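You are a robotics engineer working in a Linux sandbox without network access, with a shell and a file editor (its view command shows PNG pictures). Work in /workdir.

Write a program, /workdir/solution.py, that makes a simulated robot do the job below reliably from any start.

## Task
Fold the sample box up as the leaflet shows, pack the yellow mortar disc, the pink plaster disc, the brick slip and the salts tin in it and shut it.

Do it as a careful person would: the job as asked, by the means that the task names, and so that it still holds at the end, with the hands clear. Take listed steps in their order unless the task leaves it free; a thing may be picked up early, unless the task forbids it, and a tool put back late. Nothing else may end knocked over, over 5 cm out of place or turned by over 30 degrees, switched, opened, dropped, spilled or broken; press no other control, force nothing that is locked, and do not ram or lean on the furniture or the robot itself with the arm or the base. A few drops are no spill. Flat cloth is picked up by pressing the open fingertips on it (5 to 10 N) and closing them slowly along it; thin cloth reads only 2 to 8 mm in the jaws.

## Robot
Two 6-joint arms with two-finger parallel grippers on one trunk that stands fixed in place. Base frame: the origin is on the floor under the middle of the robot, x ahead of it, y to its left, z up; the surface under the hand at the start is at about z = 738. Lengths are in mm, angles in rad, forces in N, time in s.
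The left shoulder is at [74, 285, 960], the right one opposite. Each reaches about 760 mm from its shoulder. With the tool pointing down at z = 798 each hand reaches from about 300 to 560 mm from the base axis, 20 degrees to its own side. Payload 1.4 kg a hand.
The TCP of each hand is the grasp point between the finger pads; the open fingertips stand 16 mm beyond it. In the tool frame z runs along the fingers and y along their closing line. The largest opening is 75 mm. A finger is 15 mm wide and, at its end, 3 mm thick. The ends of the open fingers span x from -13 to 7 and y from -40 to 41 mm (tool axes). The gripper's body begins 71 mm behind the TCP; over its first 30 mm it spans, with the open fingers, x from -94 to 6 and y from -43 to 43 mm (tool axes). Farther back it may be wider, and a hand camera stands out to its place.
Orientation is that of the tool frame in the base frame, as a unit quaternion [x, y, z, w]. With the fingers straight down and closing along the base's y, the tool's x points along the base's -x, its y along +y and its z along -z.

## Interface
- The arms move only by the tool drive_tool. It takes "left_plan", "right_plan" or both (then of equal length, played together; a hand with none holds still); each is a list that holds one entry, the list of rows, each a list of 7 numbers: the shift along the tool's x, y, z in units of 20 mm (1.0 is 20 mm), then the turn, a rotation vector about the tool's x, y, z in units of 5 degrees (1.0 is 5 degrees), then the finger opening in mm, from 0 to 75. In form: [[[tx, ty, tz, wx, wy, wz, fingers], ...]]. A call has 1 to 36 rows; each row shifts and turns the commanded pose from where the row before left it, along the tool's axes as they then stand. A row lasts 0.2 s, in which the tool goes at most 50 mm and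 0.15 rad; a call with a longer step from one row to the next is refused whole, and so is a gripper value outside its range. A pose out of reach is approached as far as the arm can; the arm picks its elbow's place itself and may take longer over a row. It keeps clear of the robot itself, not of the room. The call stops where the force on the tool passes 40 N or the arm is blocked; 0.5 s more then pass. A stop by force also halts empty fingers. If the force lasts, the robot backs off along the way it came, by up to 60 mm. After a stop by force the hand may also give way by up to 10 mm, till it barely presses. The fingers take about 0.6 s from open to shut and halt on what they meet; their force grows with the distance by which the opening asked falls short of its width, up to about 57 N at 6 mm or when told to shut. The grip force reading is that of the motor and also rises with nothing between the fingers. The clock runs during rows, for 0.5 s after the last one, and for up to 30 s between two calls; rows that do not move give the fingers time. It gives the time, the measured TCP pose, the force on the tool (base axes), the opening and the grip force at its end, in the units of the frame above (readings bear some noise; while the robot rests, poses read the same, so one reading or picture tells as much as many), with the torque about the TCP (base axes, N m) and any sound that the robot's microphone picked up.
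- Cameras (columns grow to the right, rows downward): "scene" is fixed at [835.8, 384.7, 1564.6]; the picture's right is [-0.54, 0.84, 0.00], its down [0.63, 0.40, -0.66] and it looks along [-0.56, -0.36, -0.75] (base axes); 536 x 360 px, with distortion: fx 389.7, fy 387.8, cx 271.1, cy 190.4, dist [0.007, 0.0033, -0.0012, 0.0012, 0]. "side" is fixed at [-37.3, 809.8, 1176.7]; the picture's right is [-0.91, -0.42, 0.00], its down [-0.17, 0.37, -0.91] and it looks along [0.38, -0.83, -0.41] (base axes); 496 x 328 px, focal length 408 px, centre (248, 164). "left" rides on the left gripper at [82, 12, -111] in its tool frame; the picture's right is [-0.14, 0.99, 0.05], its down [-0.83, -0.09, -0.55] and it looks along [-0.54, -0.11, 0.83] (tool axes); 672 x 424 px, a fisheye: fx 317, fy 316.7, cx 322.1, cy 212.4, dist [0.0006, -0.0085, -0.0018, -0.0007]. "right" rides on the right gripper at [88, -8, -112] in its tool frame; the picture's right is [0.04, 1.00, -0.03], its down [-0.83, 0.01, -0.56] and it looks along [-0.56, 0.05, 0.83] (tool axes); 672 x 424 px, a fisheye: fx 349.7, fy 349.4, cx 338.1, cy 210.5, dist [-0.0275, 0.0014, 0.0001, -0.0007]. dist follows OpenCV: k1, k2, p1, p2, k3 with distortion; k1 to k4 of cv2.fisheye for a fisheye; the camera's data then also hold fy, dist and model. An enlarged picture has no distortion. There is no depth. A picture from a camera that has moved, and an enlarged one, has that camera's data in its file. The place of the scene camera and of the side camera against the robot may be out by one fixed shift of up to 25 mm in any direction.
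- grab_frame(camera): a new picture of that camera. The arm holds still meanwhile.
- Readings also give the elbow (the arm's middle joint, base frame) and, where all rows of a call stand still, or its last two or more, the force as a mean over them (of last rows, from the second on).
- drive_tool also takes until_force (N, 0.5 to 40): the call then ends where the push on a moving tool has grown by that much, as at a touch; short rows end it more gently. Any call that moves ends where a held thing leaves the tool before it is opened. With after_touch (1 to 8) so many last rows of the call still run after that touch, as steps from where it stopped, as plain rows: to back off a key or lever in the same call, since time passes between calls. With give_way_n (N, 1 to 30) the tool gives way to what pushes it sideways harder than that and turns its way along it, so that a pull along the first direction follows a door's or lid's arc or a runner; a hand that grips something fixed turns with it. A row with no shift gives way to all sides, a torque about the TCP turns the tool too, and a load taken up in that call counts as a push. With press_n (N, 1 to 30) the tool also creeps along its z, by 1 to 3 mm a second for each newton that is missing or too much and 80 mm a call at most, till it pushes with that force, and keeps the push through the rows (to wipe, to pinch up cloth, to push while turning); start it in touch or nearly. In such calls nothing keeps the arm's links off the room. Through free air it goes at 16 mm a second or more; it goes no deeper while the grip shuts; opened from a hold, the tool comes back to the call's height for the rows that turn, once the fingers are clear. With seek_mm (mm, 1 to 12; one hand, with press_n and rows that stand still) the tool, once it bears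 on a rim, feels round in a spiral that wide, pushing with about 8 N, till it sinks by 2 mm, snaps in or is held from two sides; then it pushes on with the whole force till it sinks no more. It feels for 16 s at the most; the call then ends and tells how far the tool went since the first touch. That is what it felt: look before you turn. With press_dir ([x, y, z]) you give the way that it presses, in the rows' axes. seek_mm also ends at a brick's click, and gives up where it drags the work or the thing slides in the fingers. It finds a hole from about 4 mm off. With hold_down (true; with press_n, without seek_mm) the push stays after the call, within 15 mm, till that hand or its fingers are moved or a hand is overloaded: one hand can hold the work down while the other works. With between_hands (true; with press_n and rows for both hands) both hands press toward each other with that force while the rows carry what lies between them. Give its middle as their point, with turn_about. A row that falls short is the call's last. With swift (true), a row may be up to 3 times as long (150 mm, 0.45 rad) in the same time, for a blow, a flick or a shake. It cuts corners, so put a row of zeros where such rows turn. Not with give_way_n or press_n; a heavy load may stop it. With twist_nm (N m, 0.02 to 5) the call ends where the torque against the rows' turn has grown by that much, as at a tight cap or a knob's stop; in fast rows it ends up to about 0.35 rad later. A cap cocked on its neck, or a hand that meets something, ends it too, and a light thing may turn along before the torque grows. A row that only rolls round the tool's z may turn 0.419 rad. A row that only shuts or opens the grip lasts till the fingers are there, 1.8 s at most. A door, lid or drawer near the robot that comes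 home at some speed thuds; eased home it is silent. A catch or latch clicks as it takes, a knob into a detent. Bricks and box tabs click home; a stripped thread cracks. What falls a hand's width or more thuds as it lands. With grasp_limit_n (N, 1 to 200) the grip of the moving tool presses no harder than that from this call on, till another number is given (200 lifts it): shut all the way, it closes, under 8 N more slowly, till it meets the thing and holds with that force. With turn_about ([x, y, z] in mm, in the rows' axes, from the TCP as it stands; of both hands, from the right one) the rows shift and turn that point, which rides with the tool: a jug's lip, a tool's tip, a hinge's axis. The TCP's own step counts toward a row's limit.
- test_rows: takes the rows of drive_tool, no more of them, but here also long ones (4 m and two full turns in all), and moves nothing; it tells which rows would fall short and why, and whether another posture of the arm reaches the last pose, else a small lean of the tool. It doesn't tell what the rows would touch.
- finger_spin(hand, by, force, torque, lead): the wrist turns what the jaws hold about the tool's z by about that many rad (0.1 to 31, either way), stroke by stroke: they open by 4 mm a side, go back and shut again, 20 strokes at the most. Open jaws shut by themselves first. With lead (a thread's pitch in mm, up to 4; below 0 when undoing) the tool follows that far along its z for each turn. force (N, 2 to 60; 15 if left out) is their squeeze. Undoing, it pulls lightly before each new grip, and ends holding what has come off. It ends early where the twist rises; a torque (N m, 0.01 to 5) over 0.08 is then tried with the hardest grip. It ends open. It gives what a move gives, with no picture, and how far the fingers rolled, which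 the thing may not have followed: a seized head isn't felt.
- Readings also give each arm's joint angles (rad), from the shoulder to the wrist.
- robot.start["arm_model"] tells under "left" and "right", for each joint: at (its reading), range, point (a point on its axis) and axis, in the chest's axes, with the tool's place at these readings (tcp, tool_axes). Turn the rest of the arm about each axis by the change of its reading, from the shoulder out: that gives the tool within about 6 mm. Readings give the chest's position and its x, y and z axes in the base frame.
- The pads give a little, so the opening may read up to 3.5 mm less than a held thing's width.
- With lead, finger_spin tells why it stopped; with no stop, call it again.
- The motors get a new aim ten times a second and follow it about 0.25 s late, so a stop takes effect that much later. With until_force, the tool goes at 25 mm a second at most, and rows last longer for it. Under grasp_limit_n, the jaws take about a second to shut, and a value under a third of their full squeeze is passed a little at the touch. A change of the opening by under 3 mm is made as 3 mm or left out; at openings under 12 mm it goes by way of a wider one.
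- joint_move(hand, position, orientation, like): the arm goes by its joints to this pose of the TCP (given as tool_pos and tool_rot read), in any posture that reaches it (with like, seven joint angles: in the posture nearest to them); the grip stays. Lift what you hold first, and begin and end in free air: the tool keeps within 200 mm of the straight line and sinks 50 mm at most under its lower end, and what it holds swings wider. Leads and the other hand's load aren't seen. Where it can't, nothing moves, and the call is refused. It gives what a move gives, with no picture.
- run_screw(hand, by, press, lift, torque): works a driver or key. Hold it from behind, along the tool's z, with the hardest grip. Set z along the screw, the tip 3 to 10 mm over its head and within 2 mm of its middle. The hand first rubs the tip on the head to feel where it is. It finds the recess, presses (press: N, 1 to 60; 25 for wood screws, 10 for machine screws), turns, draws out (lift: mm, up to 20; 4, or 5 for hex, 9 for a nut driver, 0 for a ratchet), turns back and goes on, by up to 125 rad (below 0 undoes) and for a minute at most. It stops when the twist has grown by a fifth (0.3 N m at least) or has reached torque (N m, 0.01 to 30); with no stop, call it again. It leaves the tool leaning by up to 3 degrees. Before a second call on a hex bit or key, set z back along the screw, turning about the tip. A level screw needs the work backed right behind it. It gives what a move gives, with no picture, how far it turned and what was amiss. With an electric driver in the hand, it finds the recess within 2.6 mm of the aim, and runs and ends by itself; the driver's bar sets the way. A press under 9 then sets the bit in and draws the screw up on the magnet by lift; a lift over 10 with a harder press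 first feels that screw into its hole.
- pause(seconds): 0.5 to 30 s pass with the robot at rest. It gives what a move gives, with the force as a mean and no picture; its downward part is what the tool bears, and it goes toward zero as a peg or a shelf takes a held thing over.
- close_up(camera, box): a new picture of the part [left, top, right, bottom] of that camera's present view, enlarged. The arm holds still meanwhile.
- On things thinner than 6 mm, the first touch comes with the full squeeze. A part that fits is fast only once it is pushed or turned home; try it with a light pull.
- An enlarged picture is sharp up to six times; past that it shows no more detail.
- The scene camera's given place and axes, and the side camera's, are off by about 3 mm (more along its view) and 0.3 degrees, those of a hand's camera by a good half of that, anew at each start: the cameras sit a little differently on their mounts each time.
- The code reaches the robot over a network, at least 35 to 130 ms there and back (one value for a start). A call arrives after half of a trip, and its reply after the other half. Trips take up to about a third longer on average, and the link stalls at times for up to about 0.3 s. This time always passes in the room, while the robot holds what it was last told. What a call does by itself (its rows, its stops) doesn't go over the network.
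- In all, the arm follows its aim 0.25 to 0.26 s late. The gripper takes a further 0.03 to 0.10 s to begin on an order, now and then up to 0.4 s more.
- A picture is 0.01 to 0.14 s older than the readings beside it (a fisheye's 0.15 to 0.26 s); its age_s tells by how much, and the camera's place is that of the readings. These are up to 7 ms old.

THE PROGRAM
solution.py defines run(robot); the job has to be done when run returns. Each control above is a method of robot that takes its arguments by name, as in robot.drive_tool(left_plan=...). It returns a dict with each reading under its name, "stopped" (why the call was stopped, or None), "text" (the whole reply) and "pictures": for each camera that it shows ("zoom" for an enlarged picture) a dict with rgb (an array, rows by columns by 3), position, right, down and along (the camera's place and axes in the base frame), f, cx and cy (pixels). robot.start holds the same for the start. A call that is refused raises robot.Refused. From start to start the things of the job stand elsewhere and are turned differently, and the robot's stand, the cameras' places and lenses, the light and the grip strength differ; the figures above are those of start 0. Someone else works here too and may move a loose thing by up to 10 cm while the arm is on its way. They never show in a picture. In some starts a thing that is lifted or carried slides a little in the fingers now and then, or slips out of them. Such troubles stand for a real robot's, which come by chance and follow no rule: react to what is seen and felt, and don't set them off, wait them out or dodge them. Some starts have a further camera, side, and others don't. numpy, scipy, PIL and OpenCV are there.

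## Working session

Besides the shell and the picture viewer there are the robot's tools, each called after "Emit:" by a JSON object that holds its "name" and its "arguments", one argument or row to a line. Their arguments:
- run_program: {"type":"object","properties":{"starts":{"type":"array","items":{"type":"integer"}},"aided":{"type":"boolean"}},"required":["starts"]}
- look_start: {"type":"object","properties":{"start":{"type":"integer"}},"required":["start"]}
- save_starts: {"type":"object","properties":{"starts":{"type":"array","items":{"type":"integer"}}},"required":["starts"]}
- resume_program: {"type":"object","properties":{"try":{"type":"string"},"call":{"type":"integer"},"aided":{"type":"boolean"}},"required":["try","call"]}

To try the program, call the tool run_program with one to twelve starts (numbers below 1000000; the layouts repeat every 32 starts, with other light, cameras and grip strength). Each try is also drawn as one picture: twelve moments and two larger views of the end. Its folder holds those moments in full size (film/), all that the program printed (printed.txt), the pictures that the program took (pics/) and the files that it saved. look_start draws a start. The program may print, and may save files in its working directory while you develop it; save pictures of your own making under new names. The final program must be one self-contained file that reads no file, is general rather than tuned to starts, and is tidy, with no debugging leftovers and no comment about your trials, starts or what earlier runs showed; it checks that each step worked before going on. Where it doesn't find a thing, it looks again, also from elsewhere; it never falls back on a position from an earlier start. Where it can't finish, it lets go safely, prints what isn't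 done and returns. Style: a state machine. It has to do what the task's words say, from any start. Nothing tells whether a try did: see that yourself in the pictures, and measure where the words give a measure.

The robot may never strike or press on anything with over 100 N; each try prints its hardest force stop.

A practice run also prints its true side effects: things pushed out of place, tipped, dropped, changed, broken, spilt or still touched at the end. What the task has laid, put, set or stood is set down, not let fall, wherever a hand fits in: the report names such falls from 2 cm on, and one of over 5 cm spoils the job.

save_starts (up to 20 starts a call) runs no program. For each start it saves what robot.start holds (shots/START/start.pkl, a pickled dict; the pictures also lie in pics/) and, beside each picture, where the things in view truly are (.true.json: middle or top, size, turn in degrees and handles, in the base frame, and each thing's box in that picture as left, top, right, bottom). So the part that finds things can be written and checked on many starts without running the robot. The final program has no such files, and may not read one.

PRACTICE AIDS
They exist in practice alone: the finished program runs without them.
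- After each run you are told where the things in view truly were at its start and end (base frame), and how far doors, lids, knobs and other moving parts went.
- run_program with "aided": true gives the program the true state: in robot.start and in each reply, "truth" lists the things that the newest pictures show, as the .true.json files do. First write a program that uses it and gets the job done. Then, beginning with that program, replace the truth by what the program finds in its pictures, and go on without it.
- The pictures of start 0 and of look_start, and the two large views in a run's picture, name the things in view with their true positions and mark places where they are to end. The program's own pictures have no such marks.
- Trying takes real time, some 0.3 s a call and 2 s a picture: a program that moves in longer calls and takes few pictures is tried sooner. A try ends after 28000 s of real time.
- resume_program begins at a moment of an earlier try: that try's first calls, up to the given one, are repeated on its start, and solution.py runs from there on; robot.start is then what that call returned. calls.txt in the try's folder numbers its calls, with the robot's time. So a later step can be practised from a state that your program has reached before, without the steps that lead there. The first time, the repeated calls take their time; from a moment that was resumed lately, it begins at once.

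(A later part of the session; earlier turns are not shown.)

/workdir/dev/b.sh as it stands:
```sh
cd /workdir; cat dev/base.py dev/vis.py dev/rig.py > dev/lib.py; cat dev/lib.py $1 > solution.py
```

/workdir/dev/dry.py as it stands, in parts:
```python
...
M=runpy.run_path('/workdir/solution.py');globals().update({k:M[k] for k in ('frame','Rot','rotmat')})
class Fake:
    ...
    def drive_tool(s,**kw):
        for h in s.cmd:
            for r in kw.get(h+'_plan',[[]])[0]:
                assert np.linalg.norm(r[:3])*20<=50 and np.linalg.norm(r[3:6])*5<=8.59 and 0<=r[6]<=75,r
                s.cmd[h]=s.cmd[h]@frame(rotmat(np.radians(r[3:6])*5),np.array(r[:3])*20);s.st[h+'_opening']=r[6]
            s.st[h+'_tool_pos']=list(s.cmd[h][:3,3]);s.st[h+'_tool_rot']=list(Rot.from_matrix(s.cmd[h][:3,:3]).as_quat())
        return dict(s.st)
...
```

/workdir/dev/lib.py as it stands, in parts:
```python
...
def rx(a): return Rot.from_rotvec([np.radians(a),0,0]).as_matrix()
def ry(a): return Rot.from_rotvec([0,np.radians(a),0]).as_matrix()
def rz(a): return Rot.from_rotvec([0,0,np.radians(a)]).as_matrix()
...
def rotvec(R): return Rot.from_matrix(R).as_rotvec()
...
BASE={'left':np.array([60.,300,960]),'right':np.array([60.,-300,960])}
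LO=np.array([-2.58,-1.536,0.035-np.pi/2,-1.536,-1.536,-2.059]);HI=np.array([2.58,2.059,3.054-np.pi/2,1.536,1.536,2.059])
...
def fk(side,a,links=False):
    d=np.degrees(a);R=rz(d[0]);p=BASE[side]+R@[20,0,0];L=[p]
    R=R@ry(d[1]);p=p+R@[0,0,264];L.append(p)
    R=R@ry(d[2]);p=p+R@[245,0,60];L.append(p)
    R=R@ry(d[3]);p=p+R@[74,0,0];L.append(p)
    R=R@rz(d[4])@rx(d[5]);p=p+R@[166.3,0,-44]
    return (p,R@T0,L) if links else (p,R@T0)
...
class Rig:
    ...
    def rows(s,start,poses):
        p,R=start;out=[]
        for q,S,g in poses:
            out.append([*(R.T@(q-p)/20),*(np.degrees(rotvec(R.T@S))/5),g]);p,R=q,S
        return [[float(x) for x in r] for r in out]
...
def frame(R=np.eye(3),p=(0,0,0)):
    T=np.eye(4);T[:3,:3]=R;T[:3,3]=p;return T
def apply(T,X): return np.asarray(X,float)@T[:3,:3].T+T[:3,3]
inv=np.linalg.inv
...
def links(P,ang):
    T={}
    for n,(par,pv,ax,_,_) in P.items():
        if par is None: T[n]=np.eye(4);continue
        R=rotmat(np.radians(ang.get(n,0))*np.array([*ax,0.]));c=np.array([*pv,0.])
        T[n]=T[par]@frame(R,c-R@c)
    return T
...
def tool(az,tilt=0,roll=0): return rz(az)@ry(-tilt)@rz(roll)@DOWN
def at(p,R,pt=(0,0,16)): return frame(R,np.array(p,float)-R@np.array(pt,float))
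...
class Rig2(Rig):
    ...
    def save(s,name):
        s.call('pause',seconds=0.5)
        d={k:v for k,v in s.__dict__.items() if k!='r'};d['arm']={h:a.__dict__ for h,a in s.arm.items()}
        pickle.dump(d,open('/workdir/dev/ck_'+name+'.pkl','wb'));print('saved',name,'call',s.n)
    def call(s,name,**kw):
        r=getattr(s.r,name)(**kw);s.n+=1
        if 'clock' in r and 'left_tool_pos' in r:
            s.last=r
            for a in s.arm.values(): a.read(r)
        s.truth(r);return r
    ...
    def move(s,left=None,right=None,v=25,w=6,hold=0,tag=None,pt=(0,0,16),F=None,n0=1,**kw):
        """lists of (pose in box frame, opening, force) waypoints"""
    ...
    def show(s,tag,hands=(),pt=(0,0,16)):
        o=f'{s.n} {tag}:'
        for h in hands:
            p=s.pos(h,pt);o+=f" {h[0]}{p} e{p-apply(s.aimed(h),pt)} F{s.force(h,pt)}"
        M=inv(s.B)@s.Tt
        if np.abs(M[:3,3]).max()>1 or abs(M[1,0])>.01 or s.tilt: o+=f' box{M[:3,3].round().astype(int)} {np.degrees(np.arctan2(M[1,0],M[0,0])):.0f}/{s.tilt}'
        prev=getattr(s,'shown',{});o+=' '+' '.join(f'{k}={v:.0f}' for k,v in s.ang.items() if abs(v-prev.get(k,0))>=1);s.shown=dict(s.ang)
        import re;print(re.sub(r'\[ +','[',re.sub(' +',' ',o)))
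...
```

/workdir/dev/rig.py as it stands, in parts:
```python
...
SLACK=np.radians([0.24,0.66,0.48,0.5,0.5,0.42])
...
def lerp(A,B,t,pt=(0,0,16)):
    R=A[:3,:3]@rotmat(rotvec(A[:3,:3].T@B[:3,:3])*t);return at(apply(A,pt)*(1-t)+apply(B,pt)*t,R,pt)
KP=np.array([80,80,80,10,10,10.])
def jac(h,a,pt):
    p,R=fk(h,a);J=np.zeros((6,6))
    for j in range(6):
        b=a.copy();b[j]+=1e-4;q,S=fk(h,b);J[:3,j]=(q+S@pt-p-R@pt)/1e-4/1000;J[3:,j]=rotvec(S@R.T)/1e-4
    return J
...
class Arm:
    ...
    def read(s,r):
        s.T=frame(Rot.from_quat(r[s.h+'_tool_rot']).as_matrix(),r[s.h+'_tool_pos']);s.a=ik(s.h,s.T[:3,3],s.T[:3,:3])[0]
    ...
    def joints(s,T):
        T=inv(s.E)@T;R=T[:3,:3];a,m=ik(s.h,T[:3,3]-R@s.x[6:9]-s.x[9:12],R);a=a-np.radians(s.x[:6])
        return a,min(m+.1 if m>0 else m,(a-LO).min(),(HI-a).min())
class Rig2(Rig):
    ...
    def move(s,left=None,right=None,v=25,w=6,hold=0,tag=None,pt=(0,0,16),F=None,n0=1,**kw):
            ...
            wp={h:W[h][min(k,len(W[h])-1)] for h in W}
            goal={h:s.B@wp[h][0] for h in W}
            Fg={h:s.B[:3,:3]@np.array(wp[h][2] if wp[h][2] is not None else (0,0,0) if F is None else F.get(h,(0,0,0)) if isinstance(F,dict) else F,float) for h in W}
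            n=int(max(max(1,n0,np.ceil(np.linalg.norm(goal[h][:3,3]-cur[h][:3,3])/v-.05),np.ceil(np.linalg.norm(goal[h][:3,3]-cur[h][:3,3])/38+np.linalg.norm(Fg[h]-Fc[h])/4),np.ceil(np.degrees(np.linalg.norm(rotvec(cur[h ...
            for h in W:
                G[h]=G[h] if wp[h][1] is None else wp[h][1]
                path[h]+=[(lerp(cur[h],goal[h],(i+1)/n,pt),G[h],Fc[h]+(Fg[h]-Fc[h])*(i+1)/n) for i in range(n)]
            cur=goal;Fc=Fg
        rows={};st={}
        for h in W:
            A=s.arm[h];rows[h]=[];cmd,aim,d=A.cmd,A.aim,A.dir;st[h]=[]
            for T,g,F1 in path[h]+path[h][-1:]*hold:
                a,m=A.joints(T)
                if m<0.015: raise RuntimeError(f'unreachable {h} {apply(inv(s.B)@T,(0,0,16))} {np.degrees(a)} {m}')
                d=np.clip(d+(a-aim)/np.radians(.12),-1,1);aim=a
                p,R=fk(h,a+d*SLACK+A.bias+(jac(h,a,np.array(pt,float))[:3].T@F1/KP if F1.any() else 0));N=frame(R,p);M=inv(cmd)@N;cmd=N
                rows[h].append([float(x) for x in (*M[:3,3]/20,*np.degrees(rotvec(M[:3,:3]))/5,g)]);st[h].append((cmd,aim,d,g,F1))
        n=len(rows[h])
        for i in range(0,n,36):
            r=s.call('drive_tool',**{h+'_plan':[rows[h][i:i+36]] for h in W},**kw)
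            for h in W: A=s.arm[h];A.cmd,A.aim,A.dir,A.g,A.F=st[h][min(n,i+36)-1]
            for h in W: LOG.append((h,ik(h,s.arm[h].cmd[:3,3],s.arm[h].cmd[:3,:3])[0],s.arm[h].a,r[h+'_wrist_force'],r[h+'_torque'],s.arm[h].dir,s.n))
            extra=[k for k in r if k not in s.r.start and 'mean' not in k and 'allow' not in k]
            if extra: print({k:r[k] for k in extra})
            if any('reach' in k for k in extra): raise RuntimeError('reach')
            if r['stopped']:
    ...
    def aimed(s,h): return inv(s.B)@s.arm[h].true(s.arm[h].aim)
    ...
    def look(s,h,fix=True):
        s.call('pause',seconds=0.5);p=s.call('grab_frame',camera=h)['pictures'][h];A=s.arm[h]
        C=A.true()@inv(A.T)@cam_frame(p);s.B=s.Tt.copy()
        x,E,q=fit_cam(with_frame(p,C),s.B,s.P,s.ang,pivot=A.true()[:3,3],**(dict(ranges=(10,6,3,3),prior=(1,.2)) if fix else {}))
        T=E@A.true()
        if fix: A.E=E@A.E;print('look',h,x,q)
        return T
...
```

```bash
cd /workdir; cat > dev/e.py <<'E'
def main(robot):
    g=Rig2(robot,'p4')
    a=g.W/2;b=g.D/2;H=g.H
    R=tool(-90,0);y=20
    def T(o,t,d=9,z=1.5): return at([-a+d,y,z],ry(t)@R,(0,o/2,16))
    def sh(t,z=False):
        g.call('grab_frame',camera='right');o=g.last["left_opening"]
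        g.show(f'{t} o={o} gf={g.last["left_grip_force"]}',['left']);return o
    RR=tool(70,35,-70);ph=np.array([-20,-110,1])
    g.move(right=[(at(ph+[0,0,30],RR),0),(at(ph,RR),0),(at(ph,RR),0,(0,0,-20))],grasp_limit_n=200)
    g.move([(T(75,0,14,75),75),(T(0,0,-50,75),0),(T(0,0,-50,35),0)])
    def P(th,r=42):
        q=ry(th)@[-r,0,-3];return T(0,0,q[0],q[2])
    for th,w in ((115,0),(115,25),(135,0),(155,0),(170,0),(182,0),(182,20)):
        g.move([P(t) for t in np.arange(th,max(60,g.ang['sideL']-20),-10)[::-1]],v=8)
        if w: g.call('pause',seconds=w)
        sh(th)
        g.move([P(t) for t in np.arange(th,45,-15)]);sh('off')
    g.call('pause',seconds=25);sh('wait')
    g.move(T(0,0,-50,90))
    g.B=g.Tt.copy()
    g.save('p5')
E
sh dev/b.sh dev/e.py;python3 dev/dry.py p4
```

```text
dry ok
```

Emit:
{"name": "resume_program", "arguments": {
  "try": "021_start0",
  "call": 85,
  "aided": true
}}

```text
start 0: the program ran to its end; ended at 228 s after 36 calls; force stops 0; side effects: post box front is still touched; post box left side is still touched; picture: runs/022_start0/film.png
truly, at the start (base frame, mm): sample box middle [411.0, 42.0, 740.0], turned 15.0 degrees; yellow mortar disc middle [455.0, -254.0, 747.0], turned 60.0 degrees; sample box inside top [411.0, 44.0, 741.0], turned 15.0 degrees; pink plaster disc middle [247.0, -174.0, 747.0], turned -177.0 degrees; brick slip middle [371.0, -262.0, 747.0], turned 89.0 degrees; salts tin middle [307.0, -386.0, 748.0], turned 97.0 degrees; sample box left side middle [290.0, 10.0, 740.0], turned to 0.0 degrees (shut 90.0, open 0.0); sample box left back ear middle [261.0, 122.0, 740.0], turned to 0.0 degrees (shut 90.0, open 0.0); sample box left front ear middle [319.0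, -101.0, 740.0], turned to -0.0 degrees (shut 90.0, open 0.0); sample box back wall middle [381.0, 156.0, 740.0], turned to -0.0 degrees (shut 90.0, open 0.0); sample box front wall middle [441.0, -71.0, 740.0], turned to -0.0 degrees (shut 90.0, open 0.0); sample box left lid wing middle [241.0, 239.0, 740.0], turned to 0.0 degrees (shut 90.0, open 0.0); sample box wall top middle [449.0, -102.0, 740.0], turned to -0.0 degrees (shut 90.0, open 0.0); sample box inner wall middle [457.0, -132.0, 740.0], turned to -0.0 degrees (shut 90.0, open 0.0); sample box lid middle [353.0, 264.0, 740.0], turned to 0.0 degrees (shut 90.0, open 0.0); sample box right side middle [533.0, 74.0, 740.0], turned to 0.0 degrees (shut 90.0, open 0.0)
truly, at the end (base frame, mm): sample box middle [398.0, 37.0, 768.0], turned 18.0 degrees; yellow mortar disc middle [455.0, -254.0, 747.0], turned 60.0 degrees; sample box inside top [398.0, 39.0, 770.0], turned 18.0 degrees; pink plaster disc middle [247.0, -174.0, 747.0], turned -177.0 degrees; salts tin middle [307.0, -386.0, 748.0], turned 97.0 degrees; sample box front wall middle [433.0, -72.0, 745.0], turned to 1.9 degrees (shut 90.0, open 0.0); sample box left side middle [301.0, 0.0, 795.0], turned to 75.4 degrees (shut 90.0, open 0.0); sample box wall top middle [442.0, -102.0, 740.0], turned to 9.9 degrees (shut 90.0, open 0.0); sample box inner wall middle [452.0, -131.0, 740.0], turned to 0.3 degrees (shut 90.0, open 0.0); sample box left front ear middle [335.0, -107.0, 771.0], turned to 0.2 degrees (shut 90.0, open 0.0); sample box left back ear middle [266.0, 108.0, 818.0], turned to 0.0 degrees (shut 90.0, open 0.0); sample box right front ear middle [552.0, -33.0, 745.0], turned to 1.9 degrees (shut 90.0, open 0.0); sample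 box back wall middle [364.0, 147.0, 791.0], turned to -2.6 degrees (shut 90.0, open 0.0); sample box right side middle [518.0, 75.0, 768.0], turned to 0.1 degrees (shut 90.0, open 0.0); sample box left lid wing middle [219.0, 222.0, 808.0], turned to 0.0 degrees (shut 90.0, open 0.0); sample box lid middle [330.0, 253.0, 808.0], turned to -1.2 degrees (shut 90.0, open 0.0)
truly, parts that move: sample box left side turns from 90 (shut) to 0 (open) degrees: 0 at the start, 0 to 115.4 on the way, 75.4 at the end; sample box left back ear turns from 90 (shut) to 0 (open) degrees: 0 at the start, 0 to 0 on the way, 0 at the end; sample box left front ear turns from 90 (shut) to 0 (open) degrees: -0 at the start, -0 to 0.2 on the way, 0.2 at the end; sample box back wall turns from 90 (shut) to 0 (open) degrees: -0 at the start, -2.6 to -0 on the way, -2.6 at the end; sample box front wall turns from 90 (shut) to 0 (open) degrees: -0 at the start, -0 to 1.9 on the way, 1.9 at the end; sample box left lid wing turns from 90 (shut) to 0 (open) degrees: 0 at the start, 0 to 0 on the way, 0 at the end; sample box wall top turns from 90 (shut) to 0 (open) degrees: -0 at the start, -0 to 9.9 on the way, 9.9 at the end; sample box inner wall turns from 90 (shut) to 0 (open) degrees: -0 at the start, -0 to 0.3 on the way, 0.3 at the end
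89 115 o=5.3 gf=1.2: l[-88.4 23.8 40.9] e[-6.5 3.8 1.6] F[1.5 0.2 -0.7] sideL=93
91 off o=3.0 gf=16.7: l[-104.1 21.2 40.2] e[19.5 1.2 7.5] F[-3.2 -1.1 -3.1] sideL=81
94 115 o=2.7 gf=14.2: l[-91. 24.1 41. ] e[-9. 4.1 1.7] F[1.9 0.3 -0.4] sideL=92
96 off o=3.0 gf=12.9: l[-104.8 21.6 40.3] e[18.8 1.6 7.6] F[-3.2 -1. -2.6] sideL=81
98 135 o=3.0 gf=10.9: l[-87.3 23.9 40.3] e[-17.9 3.9 8.5] F[3.7 -0.1 -5. ] sideL=95
100 off o=3.4 gf=13.2: l[-104.9 21.3 40.3] e[15.7 1.3 5.4] F[-2.5 -1.2 -2.6] sideL=80
102 155 o=3.4 gf=13.5: l[-83.2 24.2 38.7] e[-23. 4.2 18.3] F[4.7 -0.3 -9.8] sideL=100
104 off o=4.2 gf=11.9: l[-107.4 21.8 39. ] e[18.9 1.8 8.7] F[-2.7 -1.2 -6.5] sideL=77
106 170 o=4.2 gf=16.6: l[-80.8 24.6 37.3] e[-24.6 4.6 27.1] F[5.1 -0.4 -13.7] box[1 0 0] -1/0 sideL=103
108 off o=4.2 gf=12.1: l[-107.5 22. 38.6] e[18.8 2. 8.4] F[-2.8 -1.2 -6.5] box[1 0 0] -1/0 sideL=77
110 182 o=5.7 gf=14.7: l[-76.7 24.7 34.6] e[-21.8 4.7 33. ] F[4.7 -0.4 -16.8] box[1 0 0] -1/0 sideL=109
112 off o=4.2 gf=16.0: l[-106.5 22. 37.1] e[21.4 2. 8.5] F[-3.3 -1.1 -6.6] box[1 0 0] -1/0 sideL=78
115 182 o=4.6 gf=14.5: l[-80.6 25.1 34.7] e[-25.7 5.1 33.1] F[5.2 -0.4 -18. ] box[1 0 0] -1/0 sideL=104
117 off o=3.8 gf=14.5: l[-105.9 22. 36.3] e[21.9 2. 7.7] F[-3.4 -1.2 -6.3] box[1 0 0] -1/0 sideL=79
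119 wait o=3.8 gf=15.0: l[-105.9 21.9 36.4] e[21.9 1.9 7.8] F[-3.4 -1.2 -6.4] box[1 0 0] -1/0 
saved p5 call 121
```

```bash
cd /workdir; sed -i 's/(T(0,0,-50,35),0)\])/(T(0,0,-55,75),0),(T(0,0,-55,35),0)],grasp_limit_n=200)/' dev/e.py; sh dev/b.sh dev/e.py
```

```text
(no output)
```

Emit:
{"name": "resume_program", "arguments": {
  "try": "021_start0",
  "call": 85,
  "aided": true
}}

```text
start 0: the program ran to its end; ended at 225 s after 36 calls; force stops 0; side effects: post box front is still touched; picture: runs/023_start0/film.png
truly, at the start (base frame, mm): sample box middle [411.0, 42.0, 740.0], turned 15.0 degrees; yellow mortar disc middle [455.0, -254.0, 747.0], turned 60.0 degrees; sample box inside top [411.0, 44.0, 741.0], turned 15.0 degrees; pink plaster disc middle [247.0, -174.0, 747.0], turned -177.0 degrees; brick slip middle [371.0, -262.0, 747.0], turned 89.0 degrees; salts tin middle [307.0, -386.0, 748.0], turned 97.0 degrees; sample box left side middle [290.0, 10.0, 740.0], turned to 0.0 degrees (shut 90.0, open 0.0); sample box left back ear middle [261.0, 122.0, 740.0], turned to 0.0 degrees (shut 90.0, open 0.0); sample box left front ear middle [319.0, -101.0, 740.0], turned to -0.0 degrees (shut 90.0, open 0.0); sample box back wall middle [381.0, 156.0, 740.0], turned to -0.0 degrees (shut 90.0, open 0.0); sample box front wall middle [441.0, -71.0, 740.0], turned to -0.0 degrees (shut 90.0, open 0.0); sample box left lid wing middle [241.0, 239.0, 740.0], turned to 0.0 degrees (shut 90.0, open 0.0); sample box wall top middle [449.0, -102.0, 740.0], turned to -0.0 degrees (shut 90.0, open 0.0); sample box inner wall middle [457.0, -132.0, 740.0], turned to -0.0 degrees (shut 90.0, open 0.0); sample box lid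 middle [353.0, 264.0, 740.0], turned to 0.0 degrees (shut 90.0, open 0.0); sample box right side middle [533.0, 74.0, 740.0], turned to 0.0 degrees (shut 90.0, open 0.0)
truly, at the end (base frame, mm): sample box middle [408.0, 38.0, 740.0], turned 14.0 degrees; yellow mortar disc middle [455.0, -254.0, 747.0], turned 60.0 degrees; sample box inside top [407.0, 40.0, 741.0], turned 14.0 degrees; pink plaster disc middle [247.0, -174.0, 747.0], turned -177.0 degrees; salts tin middle [307.0, -386.0, 748.0], turned 97.0 degrees; sample box front wall middle [437.0, -75.0, 740.0], turned to -0.0 degrees (shut 90.0, open 0.0); sample box wall top middle [445.0, -106.0, 740.0], turned to 0.1 degrees (shut 90.0, open 0.0); sample box inner wall middle [453.0, -136.0, 740.0], turned to 0.0 degrees (shut 90.0, open 0.0); sample box left front ear middle [339.0, -99.0, 767.0], turned to -0.8 degrees (shut 90.0, open 0.0); sample box left side middle [310.0, 13.0, 768.0], turned to 83.6 degrees (shut 90.0, open 0.0); sample box left back ear middle [281.0, 125.0, 768.0], turned to -0.7 degrees (shut 90.0, open 0.0); sample box right front ear middle [558.0, -42.0, 740.0], turned to 0.3 degrees (shut 90.0, open 0.0); sample box right side middle [529.0, 70.0, 740.0], turned to 0.1 degrees (shut 90.0, open 0.0); sample box back wall middle [378.0, 152.0, 740.0], turned to -0.0 degrees (shut 90.0, open 0.0); sample box left lid wing middle [238.0, 236.0, 740.0], turned to 0.0 degrees (shut 90.0, open 0.0); sample box right back ear middle [500.0, 181.0, 740.0], turned to 0.1 degrees (shut 90.0, open 0.0)
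truly, parts that move: sample box left side turns from 90 (shut) to 0 (open) degrees: 0 at the start, 0 to 140.3 on the way, 83.6 at the end; sample box left back ear turns from 90 (shut) to 0 (open) degrees: 0 at the start, -9.1 to 0 on the way, -0.7 at the end; sample box left front ear turns from 90 (shut) to 0 (open) degrees: -0 at the start, -8.9 to -0 on the way, -0.8 at the end; sample box back wall turns from 90 (shut) to 0 (open) degrees: -0 at the start, -0.1 to -0 on the way, -0 at the end; sample box front wall turns from 90 (shut) to 0 (open) degrees: -0 at the start, -0 to 0.1 on the way, -0 at the end; sample box left lid wing turns from 90 (shut) to 0 (open) degrees: 0 at the start, 0 to 0 on the way, 0 at the end; sample box wall top turns from 90 (shut) to 0 (open) degrees: -0 at the start, -0 to 0.1 on the way, 0.1 at the end; sample box inner wall turns from 90 (shut) to 0 (open) degrees: -0 at the start, -0 to -0 on the way, 0 at the end
89 115 o=0.0 gf=43.7: l[-88. 21.1 44.9] e[-6. 1.1 5.5] F[1.5 0.5 -2.3] sideL=100
91 off o=0.0 gf=43.7: l[-127.2 23.3 30.4] e[-3.6 3.3 -2.3] F[0.6 -0.2 1.4] sideL=63
94 115 o=0.0 gf=43.8: l[-89.2 24.7 40.7] e[-7.3 4.7 1.4] F[1.5 0.2 -0.3] sideL=99
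96 off o=0.0 gf=43.7: l[-127.5 24.2 31.9] e[-3.9 4.2 -0.8] F[0.7 -0.3 1. ] sideL=62
98 135 o=0.0 gf=43.7: l[-81. 24.4 35.6] e[-11.6 4.4 3.8] F[2.5 -0.2 -2.5] sideL=111
100 off o=0.0 gf=42.8: l[-124.9 23.8 32.6] e[-4.3 3.8 -2.3] F[0.8 -0.6 0.8] sideL=65
102 155 o=0.0 gf=42.5: l[-70.8 24.6 28. ] e[-10.6 4.6 7.5] F[2.6 -0.5 -5.5] sideL=130
104 off o=0.0 gf=43.0: l[-126.2 23. 27.6] e[0.1 3. -2.6] F[0.1 -0.2 -1.1] sideL=66
106 170 o=0.0 gf=43.1: l[-69.9 23.6 22.2] e[-13.8 3.6 11.9] F[3.2 -0.3 -6.6] sideL=136 bearL=-1 fearL=-2
108 off o=0.0 gf=43.4: l[-127.7 22.9 28.7] e[-1.4 2.9 -1.6] F[0.3 -0.1 -1.1] sideL=73
110 182 o=0.0 gf=42.8: l[-67.2 23.5 22.5] e[-12.2 3.5 20.9] F[3.2 -0.3 -11.6] sideL=138 bearL=-4 fearL=-4
112 off o=0.0 gf=43.8: l[-129.5 23.5 25.7] e[-1.7 3.5 -3. ] F[0.3 -0. -0.8] sideL=77 bearL=-1 fearL=-1
115 182 o=0.0 gf=43.5: l[-65.4 23.1 22.2] e[-10.5 3.1 20.7] F[2.9 -0.3 -11.3] box[1 0 0] -1/0 sideL=140 bearL=-9 fearL=-9
117 off o=0.0 gf=43.2: l[-127.9 22.3 27. ] e[-0. 2.3 -1.7] F[0. 0. -1.3] box[1 0 0] -1/0 sideL=84 bearL=-1 fearL=-1
119 wait o=0.0 gf=43.7: l[-127.9 22.5 27.1] e[-0.1 2.5 -1.6] F[0. -0. -1.3] box[1 0 0] -1/0 
saved p5 call 121
```

```bash
cd /workdir; ls runs/003_start2/pics runs/004_start2/pics runs/007_start0/pics | grep -v json | tr '\n' ' '; cat dev/mont.py
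```

```text
runs/003_start2/pics: 000_left.png 000_right.png 000_scene.png 000_side.png 001_zoom.png 002_zoom.png 003_zoom.png 004_zoom.png 005_zoom.png 006_zoom.png  runs/004_start2/pics: 000_left.png 000_right.png 000_scene.png 000_side.png 013_zoom.png 014_zoom.png 016_zoom.png 017_zoom.png 020_zoom.png 021_zoom.png 023_zoom.png 024_zoom.png 027_zoom.png 028_zoom.png 030_zoom.png 031_zoom.png  runs/007_start0/pics: 000_left.png 000_right.png 000_scene.png 000_side.png 003_left.png 005_right.png 009_left.png 011_right.png 015_left.png 017_right.png 021_left.png 023_right.png 027_left.png 029_right.png 045_right.png 046_zoom.png 048_right.png 049_zoom.png 051_right.png 052_zoom.png 054_right.png 055_zoom.png 058_right.png 059_zoom.png 061_right.png 062_zoom.png 064_right.png 065_zoom.png 068_right.png 069_zoom.png import sys
from PIL import Image
# usage: mont.py out cols scale files...
out,cols,sc=sys.argv[1],int(sys.argv[2]),float(sys.argv[3])
ims=[Image.open(f).convert('RGB') for f in sys.argv[4:]]
ims=[i.resize((int(i.width*sc),int(i.height*sc)),Image.LANCZOS) for i in ims]
w=max(i.width for i in ims);h=max(i.height for i in ims)
W=Image.new('RGB',(w*cols,h*((len(ims)+cols-1)//cols)))
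for k,i in enumerate(ims): W.paste(i,(w*(k%cols),h*(k//cols)))
W.save(out)
```

View /workdir/runs/023_start0/film.png

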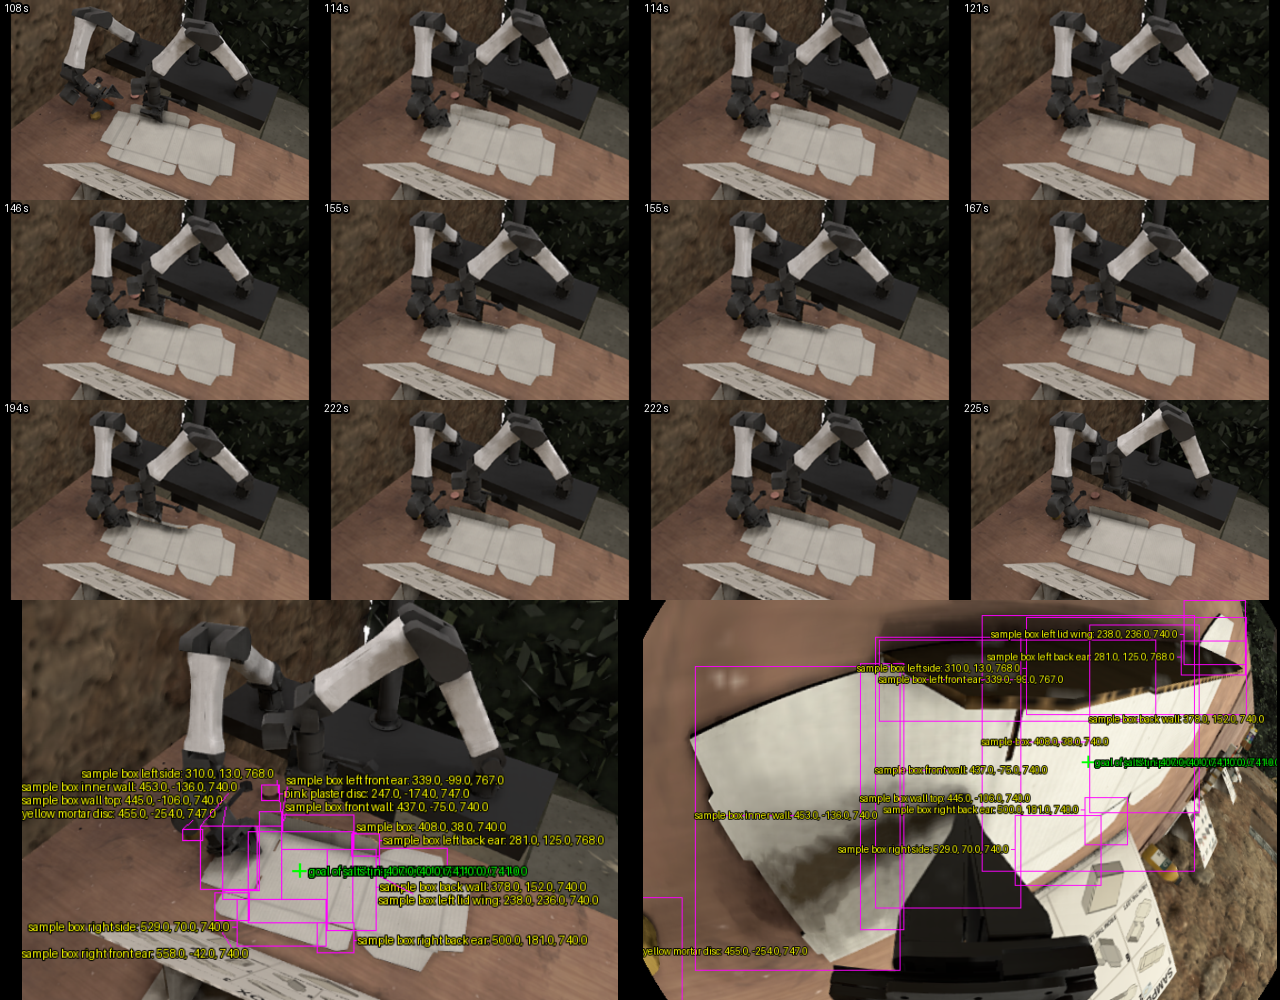

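```bash
cd /workdir; sed -n '/^def run/,$p' runs/004_start2/solution.py; python3 dev/mont.py dev/m.png 4 0.55 runs/004_start2/pics/0{13,14,16,17,20,21,23,24}_zoom.png; cat runs/004_start2/pics/013_zoom.json
```

```text
def run(robot):
    print(os.getcwd(), os.listdir('.'))
    g=Rig(robot)
    for h in BASE:
        a=canon(h,robot.start[h+'_joint angles']);p,R=fk(h,a);print(p,g.pose(h)[0],ik(h,*g.pose(h)),a)
    P=np.array([430,420,820.])
    g.go('left',P,DOWN)
    g.go('left',P,DOWN,hold=2)
    g.go('left',P,DOWN,hold=2)
    g.go('left',P+[0,0,1],DOWN)
    g.go('left',P+[0,0,2],DOWN)
    g.go('left',P+[0,0,3],DOWN)
    g.go('left',P+[0,0,4],DOWN)
    g.go('left',P+[0,0,10],DOWN)
    g.go('left',P,DOWN)
    for yaw,o in ((-18,75),(-18,0),(72,0),(72,75),(-108,75),(-108,0)):
        g.go('left',P,rz(yaw)@DOWN,o,hold=4)
        g.zoom('side',P+[0,0,100],300)
        g.zoom('side',P+[0,0,25],120)
{"position": [616.4, 1005.0, 1162.5], "right": [-0.9874, 0.1581, 0.0], "down": [0.058, 0.3623, -0.9303], "along": [-0.1471, -0.9186, -0.3669], "f": 713.3, "cx": 148.8, "cy": 161.6, "age_s": 0.028}
```

View /workdir/dev/m.png

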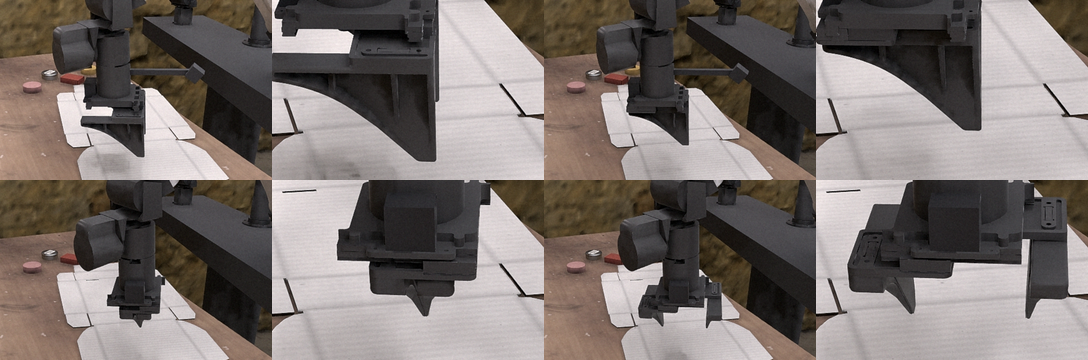

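```bash
cd /workdir; cat > dev/ops.py <<'E'
OTHER={'left':'right','right':'left'}
def sh(g,h,t,pt=(0,0,16),cams=None):
    for c in cams or (OTHER[h],): g.call('grab_frame',camera=c)
    o=g.last[h+"_opening"];g.show(f'{t} o={o} gf={g.last[h+"_grip_force"]}',[h],pt);return o
def pinch_up(g,h,C,s,lean,d=10,tmax=32,cams=None,o0=75,N=22):
    """C: crease frame, x towards the parent. s=+1: tool y along x"""
    R=rx(lean)@tool(-90*s,0)
    def T(o,t,z=1.5): return C@at([d,0,z],ry(t)@R,(0,s*o/2,16))
    p=lambda o:(0,s*o/2,16)
    g.move(**{h:[(T(o0,-3.5,70),o0),(T(o0,-3.5,8),o0)]},grasp_limit_n=7)
    g.move(**{h:[(T(o0,-3.5),o0,(0,0,-3)),(T(o0,-3.5),o0,(0,0,-N))]},pt=p(o0))
    g.move(**{h:(T(o0-7,-3.5),0)},F=(0,0,-N),pt=p(o0-9),hold=8);o=sh(g,h,'close',p(62),cams)
    g.move(**{h:[(T(o,t),0) for t in (3,10,20,tmax)]},F=(0,0,-N),pt=p(o-20),w=4,grasp_limit_n=12);o=sh(g,h,'lift',p(52),cams)
    g.move(**{h:[(T(o,tmax),0,(0,0,-14)),(T(75,tmax),75,(0,0,-3)),(T(75,20,6),75)]},pt=p(60),grasp_limit_n=12)
    g.move(**{h:(T(75,0,8),75)},grasp_limit_n=200);sh(g,h,'open',p(75),cams);g.B=g.Tt.copy()
def press(g,h,p,R,F=20,up=90):
    p=np.array(p,float);g.move(**{h:[(at(p+[0,0,up],R),0),(at(p+[0,0,10],R),0),(at(p,R),0),(at(p,R),0,(0,0,-F))]})
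def rise(g,h,z=90):
    T=g.aimed(h);p=apply(T,(0,0,16));g.move(**{h:[T,frame(p=(0,0,z-p[2]))@T]})
E
sed -i 's#dev/rig.py >#dev/rig.py dev/ops.py >#' dev/b.sh
cat > dev/e.py <<'E'
def main(robot):
    g=Rig2(robot,'p5')
    a=g.W/2;b=g.D/2;H=g.H
    C=frame(rz(180),(a,30,0));R=rx(15)@tool(90,0)
    g.move((C@at([-25,0,90],R),75));g.look('left')
    pinch_up(g,'left',C,-1,15)
    f=(0,37.5,16);s=H*np.sin(np.radians(g.ang['sideR']))
    def W(th):
        if th<=90: q=ry(th)@[-H,0,-1.5]-[0,0,s];F=ry(th)@[4,0,2] if th<60 else [2,0,0]
        else: q=ry(th)@[s-H,0,-1.5];F=ry(th)@[0,0,3 if th<135 else 8]
        return (C@at(q,R,f),75,C[:3,:3]@F)
    for L in ((14,),(22,30,40,50),(60,75,90),(105,120,134,138)):
        g.move([W(t) for t in L],pt=f,v=6);sh(g,'left',L[-1],f)
    g.call('pause',seconds=5)
    g.move([(W(138)[0],75),(W(100)[0],75),C@at([-30,0,70],R,f)],pt=f);sh(g,'left','off')
    g.B=g.Tt.copy();g.save('p6')
    rise(g,'right');press(g,'left',[0,50,1],tool(-60,25))
    for n,sx in (('fearL',-1),('fearR',1)):
        R=tool(20,15)
        def E(th,dz=0):
            T=links(g.P,{**g.ang,n:th})[n];return at(apply(T,[sx*(a+H-22),3.5-b-38,-6])+[0,0,dz],R)
        g.move(right=[(E(-20,50),0)]);g.look('right');g.move(right=E(-20))
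        for th in (120,140,160):
            g.move(right=[E(t) for t in np.arange(th,g.ang[n]-25,-15)[::-1]],v=12);sh(g,'right',th)
            g.move(right=[E(t) for t in np.arange(th,25,-20)]);sh(g,'right','off')
            if g.ang[n]>80: break
        rise(g,'right')
    g.B=g.Tt.copy();g.save('p7')
E
sh dev/b.sh dev/e.py;python3 dev/dry.py p5
```

```text
126 close o=0.0 gf=43.8: l[64.7 65. -64.4] e[-25.3 35. -65.7] F[-0. -0. -0.] 

    ~~~~~~~~^^^^^^^^^^^^^^^^^^
  File "/workdir/solution.py", line 322, in pinch_up
    g.move(**{h:[(T(o,t),0) for t in (3,10,20,tmax)]},F=(0,0,-N),pt=p(o-20),w=4,grasp_limit_n=12);o=sh(g,h,'lift',p(52),cams)
    ~~~~~~^^^^^^^^^^^^^^^^^^^^^^^^^^^^^^^^^^^^^^^^^^^^^^^^^^^^^^^^^^^^^^^^^^^^^^^^^^^^^^^^^^^^^^^
  File "/workdir/solution.py", line 261, in move
    r=s.call('drive_tool',**{h+'_plan':[rows[h][i:i+36]] for h in W},**kw)
  File "/workdir/solution.py", line 217, in call
    r=getattr(s.r,name)(**kw);s.n+=1
  File "/workdir/dev/dry.py", line 10, in drive_tool
    assert np.linalg.norm(r[:3])*20<=50 and np.linalg.norm(r[3:6])*5<=8.59 and 0<=r[6]<=75,r
           ^^^^^^^^^^^^^^^^^^^^^^^^^^^^^^^^^^^^^^^^^^^^^^^^^^^^^^^^^^^^^^^^^^^^^^^^^^^^^^^
AssertionError: [0.7043415479097149, -2.457681417126318, 0.03806694307414773, 0.7469836839023958, 0.38622953674165283, -0.5035332147181675, 0.0]
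```

```bash
cd /workdir; python3 - <<'E'
s=open('dev/rig.py').read()
old=s[s.index("        rows={};st={}"):s.index("        n=len(rows[h])")]
new='''        rows={h:[] for h in W};st={h:[] for h in W};S={h:(s.arm[h].cmd,s.arm[h].aim,s.arm[h].dir) for h in W}
        m0=len(path[h])
        for i in range(m0+hold):
            Q={};sub=1
            for h in W:
                A=s.arm[h];cmd,aim,d=S[h];T,g,F1=path[h][min(i,m0-1)];a,m=A.joints(T)
                d=np.clip(d+(a-aim)/np.radians(.12),-1,1)
                c=a+d*SLACK+A.bias+(jac(h,a,np.array(pt,float))[:3].T@F1/KP if F1.any() else 0)
                if min(m,(c-LO).min(),(HI-c).min())<0.005: raise RuntimeError(f'unreachable {h} {apply(inv(s.B)@T,(0,0,16))} {np.degrees(c)} {m}')
                p,R=fk(h,c);N=frame(R,p);M=inv(cmd)@N;Q[h]=(N,a,d,g,F1)
                sub=max(sub,int(np.ceil(np.linalg.norm(M[:3,3])/46)),int(np.ceil(np.linalg.norm(rotvec(M[:3,:3]))/.145)))
            for h in W:
                c0=cmd=S[h][0]
                for j in range(sub):
                    N=lerp(c0,Q[h][0],(j+1)/sub,(0,0,0));M=inv(cmd)@N;cmd=N
                    rows[h].append([float(x) for x in (*M[:3,3]/20,*np.degrees(rotvec(M[:3,:3]))/5,Q[h][3])]);st[h].append((N,)+Q[h][1:])
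                S[h]=Q[h][:3]
'''
open('dev/rig.py','w').write(s.replace(old,new))
s=open('dev/dry.py').read().replace("s.st[h+'_opening']=r[6]","s.st[h+'_opening']=max(55,r[6])");open('dev/dry.py','w').write(s)
E
sh dev/b.sh dev/e.py;python3 dev/dry.py p5
```

```text
 0. 0.] 
152 140 o=55 gf=42.8: r[-73.9 -60.9 34.7] e[-2. -0.6 -2.2] F[-0. -0. 0.] 
154 off o=55 gf=42.8: r[-80.2 -118.4 38.1] e[0.9 0.1 2.3] F[-0. -0. 0.] 
156 160 o=55 gf=42.8: r[-81.6 -51. 38.2] e[0.7 0.8 2.5] F[-0. -0. 0.] 
158 off o=55 gf=42.8: r[-80.2 -118.4 38.1] e[0.9 0.1 2.3] F[-0. -0. 0.] 

Traceback (most recent call last):
  File "/workdir/dev/dry.py", line 21, in <module>
    with contextlib.redirect_stdout(o): M['main'](Fake(sys.argv[1]))
                                        ~~~~~~~~~^^^^^^^^^^^^^^^^^^^
  File "/workdir/solution.py", line 358, in main
    g.move(right=[(E(-20,50),0)]);g.look('right');g.move(right=E(-20))
    ~~~~~~^^^^^^^^^^^^^^^^^^^^^^^
  File "/workdir/solution.py", line 258, in move
    if min(m,(c-LO).min(),(HI-c).min())<0.005: raise RuntimeError(f'unreachable {h} {apply(inv(s.B)@T,(0,0,16))} {np.degrees(c)} {m}')
                                               ^^^^^^^^^^^^^^^^^^^^^^^^^^^^^^^^^^^^^^^^^^^^^^^^^^^^^^^^^^^^^^^^^^^^^^^^^^^^^^^^^^^^^^^
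RuntimeError: unreachable right [ 130.8 -119.2   31.4] [ 25.7  83.4 -77.1  70.1   4.5  -5.1] -0.10192895306684704
```

```bash
cd /workdir; sed -i 's/R=tool(20,15)/R=tool(20,18+10*sx)/' dev/e.py; sh dev/b.sh dev/e.py;python3 dev/dry.py p5
```

```text
dry ok
```

Emit:
{"name": "resume_program", "arguments": {
  "try": "023_start0",
  "call": 121,
  "aided": true
}}

```text
start 0: the program ran to its end; ended at 312 s after 61 calls; force stops 0; side effects: post box is still touched; picture: runs/024_start0/film.png
truly, at the start (base frame, mm): sample box middle [411.0, 42.0, 740.0], turned 15.0 degrees; yellow mortar disc middle [455.0, -254.0, 747.0], turned 60.0 degrees; sample box inside top [411.0, 44.0, 741.0], turned 15.0 degrees; pink plaster disc middle [247.0, -174.0, 747.0], turned -177.0 degrees; brick slip middle [371.0, -262.0, 747.0], turned 89.0 degrees; salts tin middle [307.0, -386.0, 748.0], turned 97.0 degrees; sample box left side middle [290.0, 10.0, 740.0], turned to 0.0 degrees (shut 90.0, open 0.0); sample box left back ear middle [261.0, 122.0, 740.0], turned to 0.0 degrees (shut 90.0, open 0.0); sample box left front ear middle [319.0, -101.0, 740.0], turned to -0.0 degrees (shut 90.0, open 0.0); sample box back wall middle [381.0, 156.0, 740.0], turned to -0.0 degrees (shut 90.0, open 0.0); sample box front wall middle [441.0, -71.0, 740.0], turned to -0.0 degrees (shut 90.0, open 0.0); sample box left lid wing middle [241.0, 239.0, 740.0], turned to 0.0 degrees (shut 90.0, open 0.0); sample box wall top middle [449.0, -102.0, 740.0], turned to -0.0 degrees (shut 90.0, open 0.0); sample box inner wall middle [457.0, -132.0, 740.0], turned to -0.0 degrees (shut 90.0, open 0.0); sample box lid middle [353.0, 264.0, 740.0],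 turned to 0.0 degrees (shut 90.0, open 0.0); sample box right side middle [533.0, 74.0, 740.0], turned to 0.0 degrees (shut 90.0, open 0.0)
truly, at the end (base frame, mm): sample box middle [410.0, 41.0, 740.0], turned 16.0 degrees; yellow mortar disc middle [455.0, -254.0, 747.0], turned 60.0 degrees; sample box inside top [410.0, 42.0, 741.0], turned 16.0 degrees; pink plaster disc middle [247.0, -174.0, 747.0], turned -177.0 degrees; brick slip middle [371.0, -262.0, 747.0], turned 89.0 degrees; salts tin middle [307.0, -386.0, 748.0], turned 97.0 degrees; sample box back wall middle [378.0, 154.0, 740.0], turned to 0.0 degrees (shut 90.0, open 0.0); sample box right front ear middle [563.0, -36.0, 740.0], turned to -0.0 degrees (shut 90.0, open 0.0); sample box left side middle [314.0, 13.0, 768.0], turned to 83.6 degrees (shut 90.0, open 0.0); sample box left back ear middle [281.0, 124.0, 767.0], turned to -1.3 degrees (shut 90.0, open 0.0); sample box right back ear middle [499.0, 186.0, 740.0], turned to 1.2 degrees (shut 90.0, open 0.0); sample box right side middle [531.0, 75.0, 740.0], turned to 0.0 degrees (shut 90.0, open 0.0); sample box front wall middle [443.0, -72.0, 740.0], turned to -0.0 degrees (shut 90.0, open 0.0); sample box wall top middle [451.0, -102.0, 740.0], turned to 1.2 degrees (shut 90.0, open 0.0); sample box inner wall middle [460.0, -132.0, 740.0], turned to 0.1 degrees (shut 90.0, open 0.0); sample box lid middle [347.0, 262.0, 740.0], turned to -0.0 degrees (shut 90.0, open 0.0)
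truly, parts that move: sample box left side turns from 90 (shut) to 0 (open) degrees: 0 at the start, 0 to 140.3 on the way, 83.6 at the end; sample box left back ear turns from 90 (shut) to 0 (open) degrees: 0 at the start, -9.1 to 0 on the way, -1.3 at the end; sample box left front ear turns from 90 (shut) to 0 (open) degrees: -0 at the start, -8.9 to 1.9 on the way, 1.4 at the end; sample box back wall turns from 90 (shut) to 0 (open) degrees: -0 at the start, -0.1 to -0 on the way, 0 at the end; sample box front wall turns from 90 (shut) to 0 (open) degrees: -0 at the start, -0 to 0.1 on the way, -0 at the end; sample box left lid wing turns from 90 (shut) to 0 (open) degrees: 0 at the start, 0 to 0 on the way, 0 at the end; sample box wall top turns from 90 (shut) to 0 (open) degrees: -0 at the start, -0 to 1.3 on the way, 1.2 at the end; sample box inner wall turns from 90 (shut) to 0 (open) degrees: -0 at the start, -0 to 0.1 on the way, 0.1 at the end
look left [-3.3 -4.7  1.4  0.1 -0.1 -1.2] (123, 177, 0.24)
128 close o=68.4 gf=6.2: l[91.3 36.8 -3.6] e[1.3 6.8 -4.9] F[-0.3 -0.8 -19. ] 
130 lift o=38.4 gf=0.1: l[76.9 38.8 -7.9] e[-17.1 8.8 -13.7] F[-0.2 0.9 -18.8] 
133 open o=74.5 gf=0.2: l[87.5 31.9 9.4] e[0.5 1.9 1.4] F[-0.5 0.3 1. ] 
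135 14 o=74.5 gf=0.0: l[125.2 34.2 2.6] e[-26.3 4.2 -9.5] F[-1.2 -0.2 1.8] 
137 50 o=74.5 gf=0.1: l[93.7 44.5 20.1] e[-40.3 14.5 -21.7] F[-0.5 -0. 2.4] 
139 90 o=74.5 gf=0.2: l[80.5 35.5 47.3] e[-18. 5.5 -8.5] F[0.2 -0. 1.6] 
141 138 o=74.5 gf=0.1: l[6.9 55.5 14.5] e[-49.7 25.5 -23.9] F[-0.9 -0.2 0.2] 
144 off o=74.5 gf=0.0: l[90.3 31.2 71.1] e[0.8 1.2 1.1] F[-0.2 -0.1 -0.4] 
saved p6 call 145
look right [ 1.2  2.2  0.4  0.  -0.1 -0.7] (148, 151, 0.16)
153 120 o=0.0 gf=42.9: r[-79.6 -80.8 38.6] e[-14.7 -9.1 1.1] F[1.5 1.3 -1.9] sideL=124 fearL=1 top=1
155 off o=0.0 gf=42.9: r[-75.1 -94.1 25.5] e[-13.4 24.3 8.4] F[3.1 -3.9 -5. ] box[0 0 0] 1/0 sideL=138 bearL=-8 fearL=-7
157 140 o=0.0 gf=42.7: r[-95.8 -78.3 7.8] e[-43.3 -18. 6.7] F[5.1 2.1 -2.7] box[0 0 0] 1/0 sideL=133 bearL=-1 fearL=0
159 off o=0.0 gf=42.6: r[-91.4 -115.7 11.7] e[-32. 2.8 0.7] F[4.2 -1. -3. ] box[1 0 0] 1/0 sideL=131
161 160 o=0.0 gf=42.3: r[-91. -73.3 12.3] e[-30.2 -21.5 -1.3] F[3.1 2.5 -2.3] box[2 1 0] 2/0 
163 off o=0.0 gf=43.0: r[-86.7 -115.1 13.9] e[-26.8 3.4 1.1] F[3.8 -0.9 -3.7] box[2 1 0] 2/0 sideL=129
look right [-5.5  1.6 -0.7 -0.3 -0.   0.5] (135, 137, 0.21)
170 120 o=0.0 gf=42.4: r[131.5 -70.4 40.4] e[0.7 1.3 4.5] F[-0.4 -0.1 -0.5] sideL=84
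172 off o=0.0 gf=43.1: r[130.4 -118.6 16.5] e[-0.4 -0.1 -3.3] F[0.7 0.2 -1.5] 
174 140 o=0.0 gf=42.9: r[133.4 -58.6 32.8] e[2.6 1.7 3.8] F[0.8 0.3 -2. ] 
176 off o=0.0 gf=42.9: r[128.9 -119.8 15.4] e[-1.9 -1.4 -4.5] F[0.6 0.3 -1.1] 
178 160 o=0.0 gf=43.0: r[131.1 -51.6 22.5] e[0.3 0.2 3.8] F[1.2 0.4 -2.1] 
180 off o=0.0 gf=43.0: r[129.4 -118.4 15.5] e[-1.4 0.1 -4.3] F[0.5 0.1 -0.9] 
saved p7 call 182
```

```bash
cd /workdir; python3 - <<'E'
s=open('dev/ops.py').read()
old=s[s.index("def pinch_up"):s.index("def press")]
new='''def pinch_up(g,h,C,s,lean,w,tmax=32,cams=None,N=25,d=9):
    """C: crease frame, x towards the parent. s=+1: tool y along x"""
    R=rx(lean)@tool(-90*s,0);o0=min(75,w+d+14);o=w+d
    def T(o,t,d,z=1.5): return C@at([d,0,z],ry(t)@R,(0,s*o/2,16))
    p=lambda o:(0,s*o/2,16)
    d0=o0-w-4
    g.move(**{h:[(T(o0,-2.5,d0,80),o0),(T(o0,-2.5,d0,35),o0)]},grasp_limit_n=200);g.look(h)
    g.move(**{h:[T(o0,-2.5,d0,8),T(o0,-2.5,d0),(T(o0,-2.5,d0),o0,(0,0,-5))]},pt=p(30))
    g.move(**{h:[(T(o,-2.8,d+1),o,(0,0,-5))]},pt=p(30),n0=2);sh(g,h,'touch',p(o),cams)
    g.move(**{h:[(T(o,-2,d),o,(0,0,-N))]},pt=p(o));sh(g,h,'press',p(o),cams)
    g.move(**{h:[(T(o,t,d),0) for t in (-2,-1.5,-1,0,3,10,20,tmax)]},F=(0,0,-N),pt=p(o-15),w=4,grasp_limit_n=12);o=sh(g,h,'lift',p(52),cams)
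    g.move(**{h:[(T(o,tmax,d),0,(0,0,-14)),(T(75,tmax,d),75,(0,0,-3)),(T(75,20,d,6),75)]},pt=p(60),grasp_limit_n=12)
    g.move(**{h:(T(75,0,d,8),75)},grasp_limit_n=200);sh(g,h,'open',p(75),cams);g.B=g.Tt.copy()
'''
open('dev/ops.py','w').write(s.replace(old,new))
E
cat > dev/e.py <<'E'
def main(robot):
    g=Rig2(robot,'p5')
    a=g.W/2;b=g.D/2;H=g.H
    C=frame(rz(180),(a,30,0));R=rx(15)@tool(90,0)
    pinch_up(g,'left',C,-1,15,H)
    f=(0,37.5,16);s=max(10,H*np.sin(np.radians(g.ang['sideR'])))
    def W(th):
        if th<=90: q=ry(th)@[-H,0,-1.5]-[0,0,s];F=ry(th)@[4,0,2] if th<60 else [2,0,0]
        else: q=ry(th)@[s-H,0,-1.5];F=ry(th)@[0,0,3 if th<135 else 8]
        return (C@at(q,R,f),75,C[:3,:3]@F)
    g.move([C@at([-H-6,0,0],R,f),C@at([-H+4,0,0],R,f)],pt=f,v=6)
    for L in ((14,),(22,30,40,50),(60,75,90),(105,120,134,138)):
        g.move([W(t) for t in L],pt=f,v=6);sh(g,'left',L[-1],f)
    g.call('pause',seconds=5)
    g.move([(W(138)[0],75),(W(100)[0],75),C@at([-30,0,70],R,f)],pt=f);sh(g,'left','off')
    g.B=g.Tt.copy();g.save('p6')
    if g.ang['sideR']<60 and 'Fake' not in str(robot): return
    rise(g,'right')
    for n,sx in (('fearR',1),('fearL',-1)):
        R=tool(-90,20)
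        g.move((at([sx*a,30,80],R),50));g.look('left')
        g.move([(at([sx*a,30,3],R),50),(at([sx*a,30,1],R),0),(at([sx*a,30,1],R),0,(0,0,-2)),(at([sx*a,30,1],R),0,(0,0,-12))]);sh(g,'left','hold')
        R=tool(20,18+10*sx)
        def E(th,dz=0):
            T=links(g.P,{'sideL':90,'sideR':90,n:th})[n];return at(apply(T,[sx*(a+H-28),3.5-b-38,-6])+[0,0,dz],R)
        g.move(right=[(E(-20,60),0)]);g.look('right');g.move(right=E(-20))
        for th in (40,80,120,140,160,175):
            g.move(right=[E(t) for t in np.arange(th,g.ang[n]-25,-15)[::-1]],v=12);sh(g,'right',th,cams=BASE)
            g.move(right=[E(t) for t in np.arange(th,th/2-35,-10)]);sh(g,'right','off',cams=BASE)
            if g.ang[n]>80: break
        rise(g,'right');g.move((g.aimed('left'),50),hold=2);rise(g,'left')
    g.B=g.Tt.copy();g.save('p7')
E
sh dev/b.sh dev/e.py;python3 dev/dry.py p5
```

```text
dry ok
```

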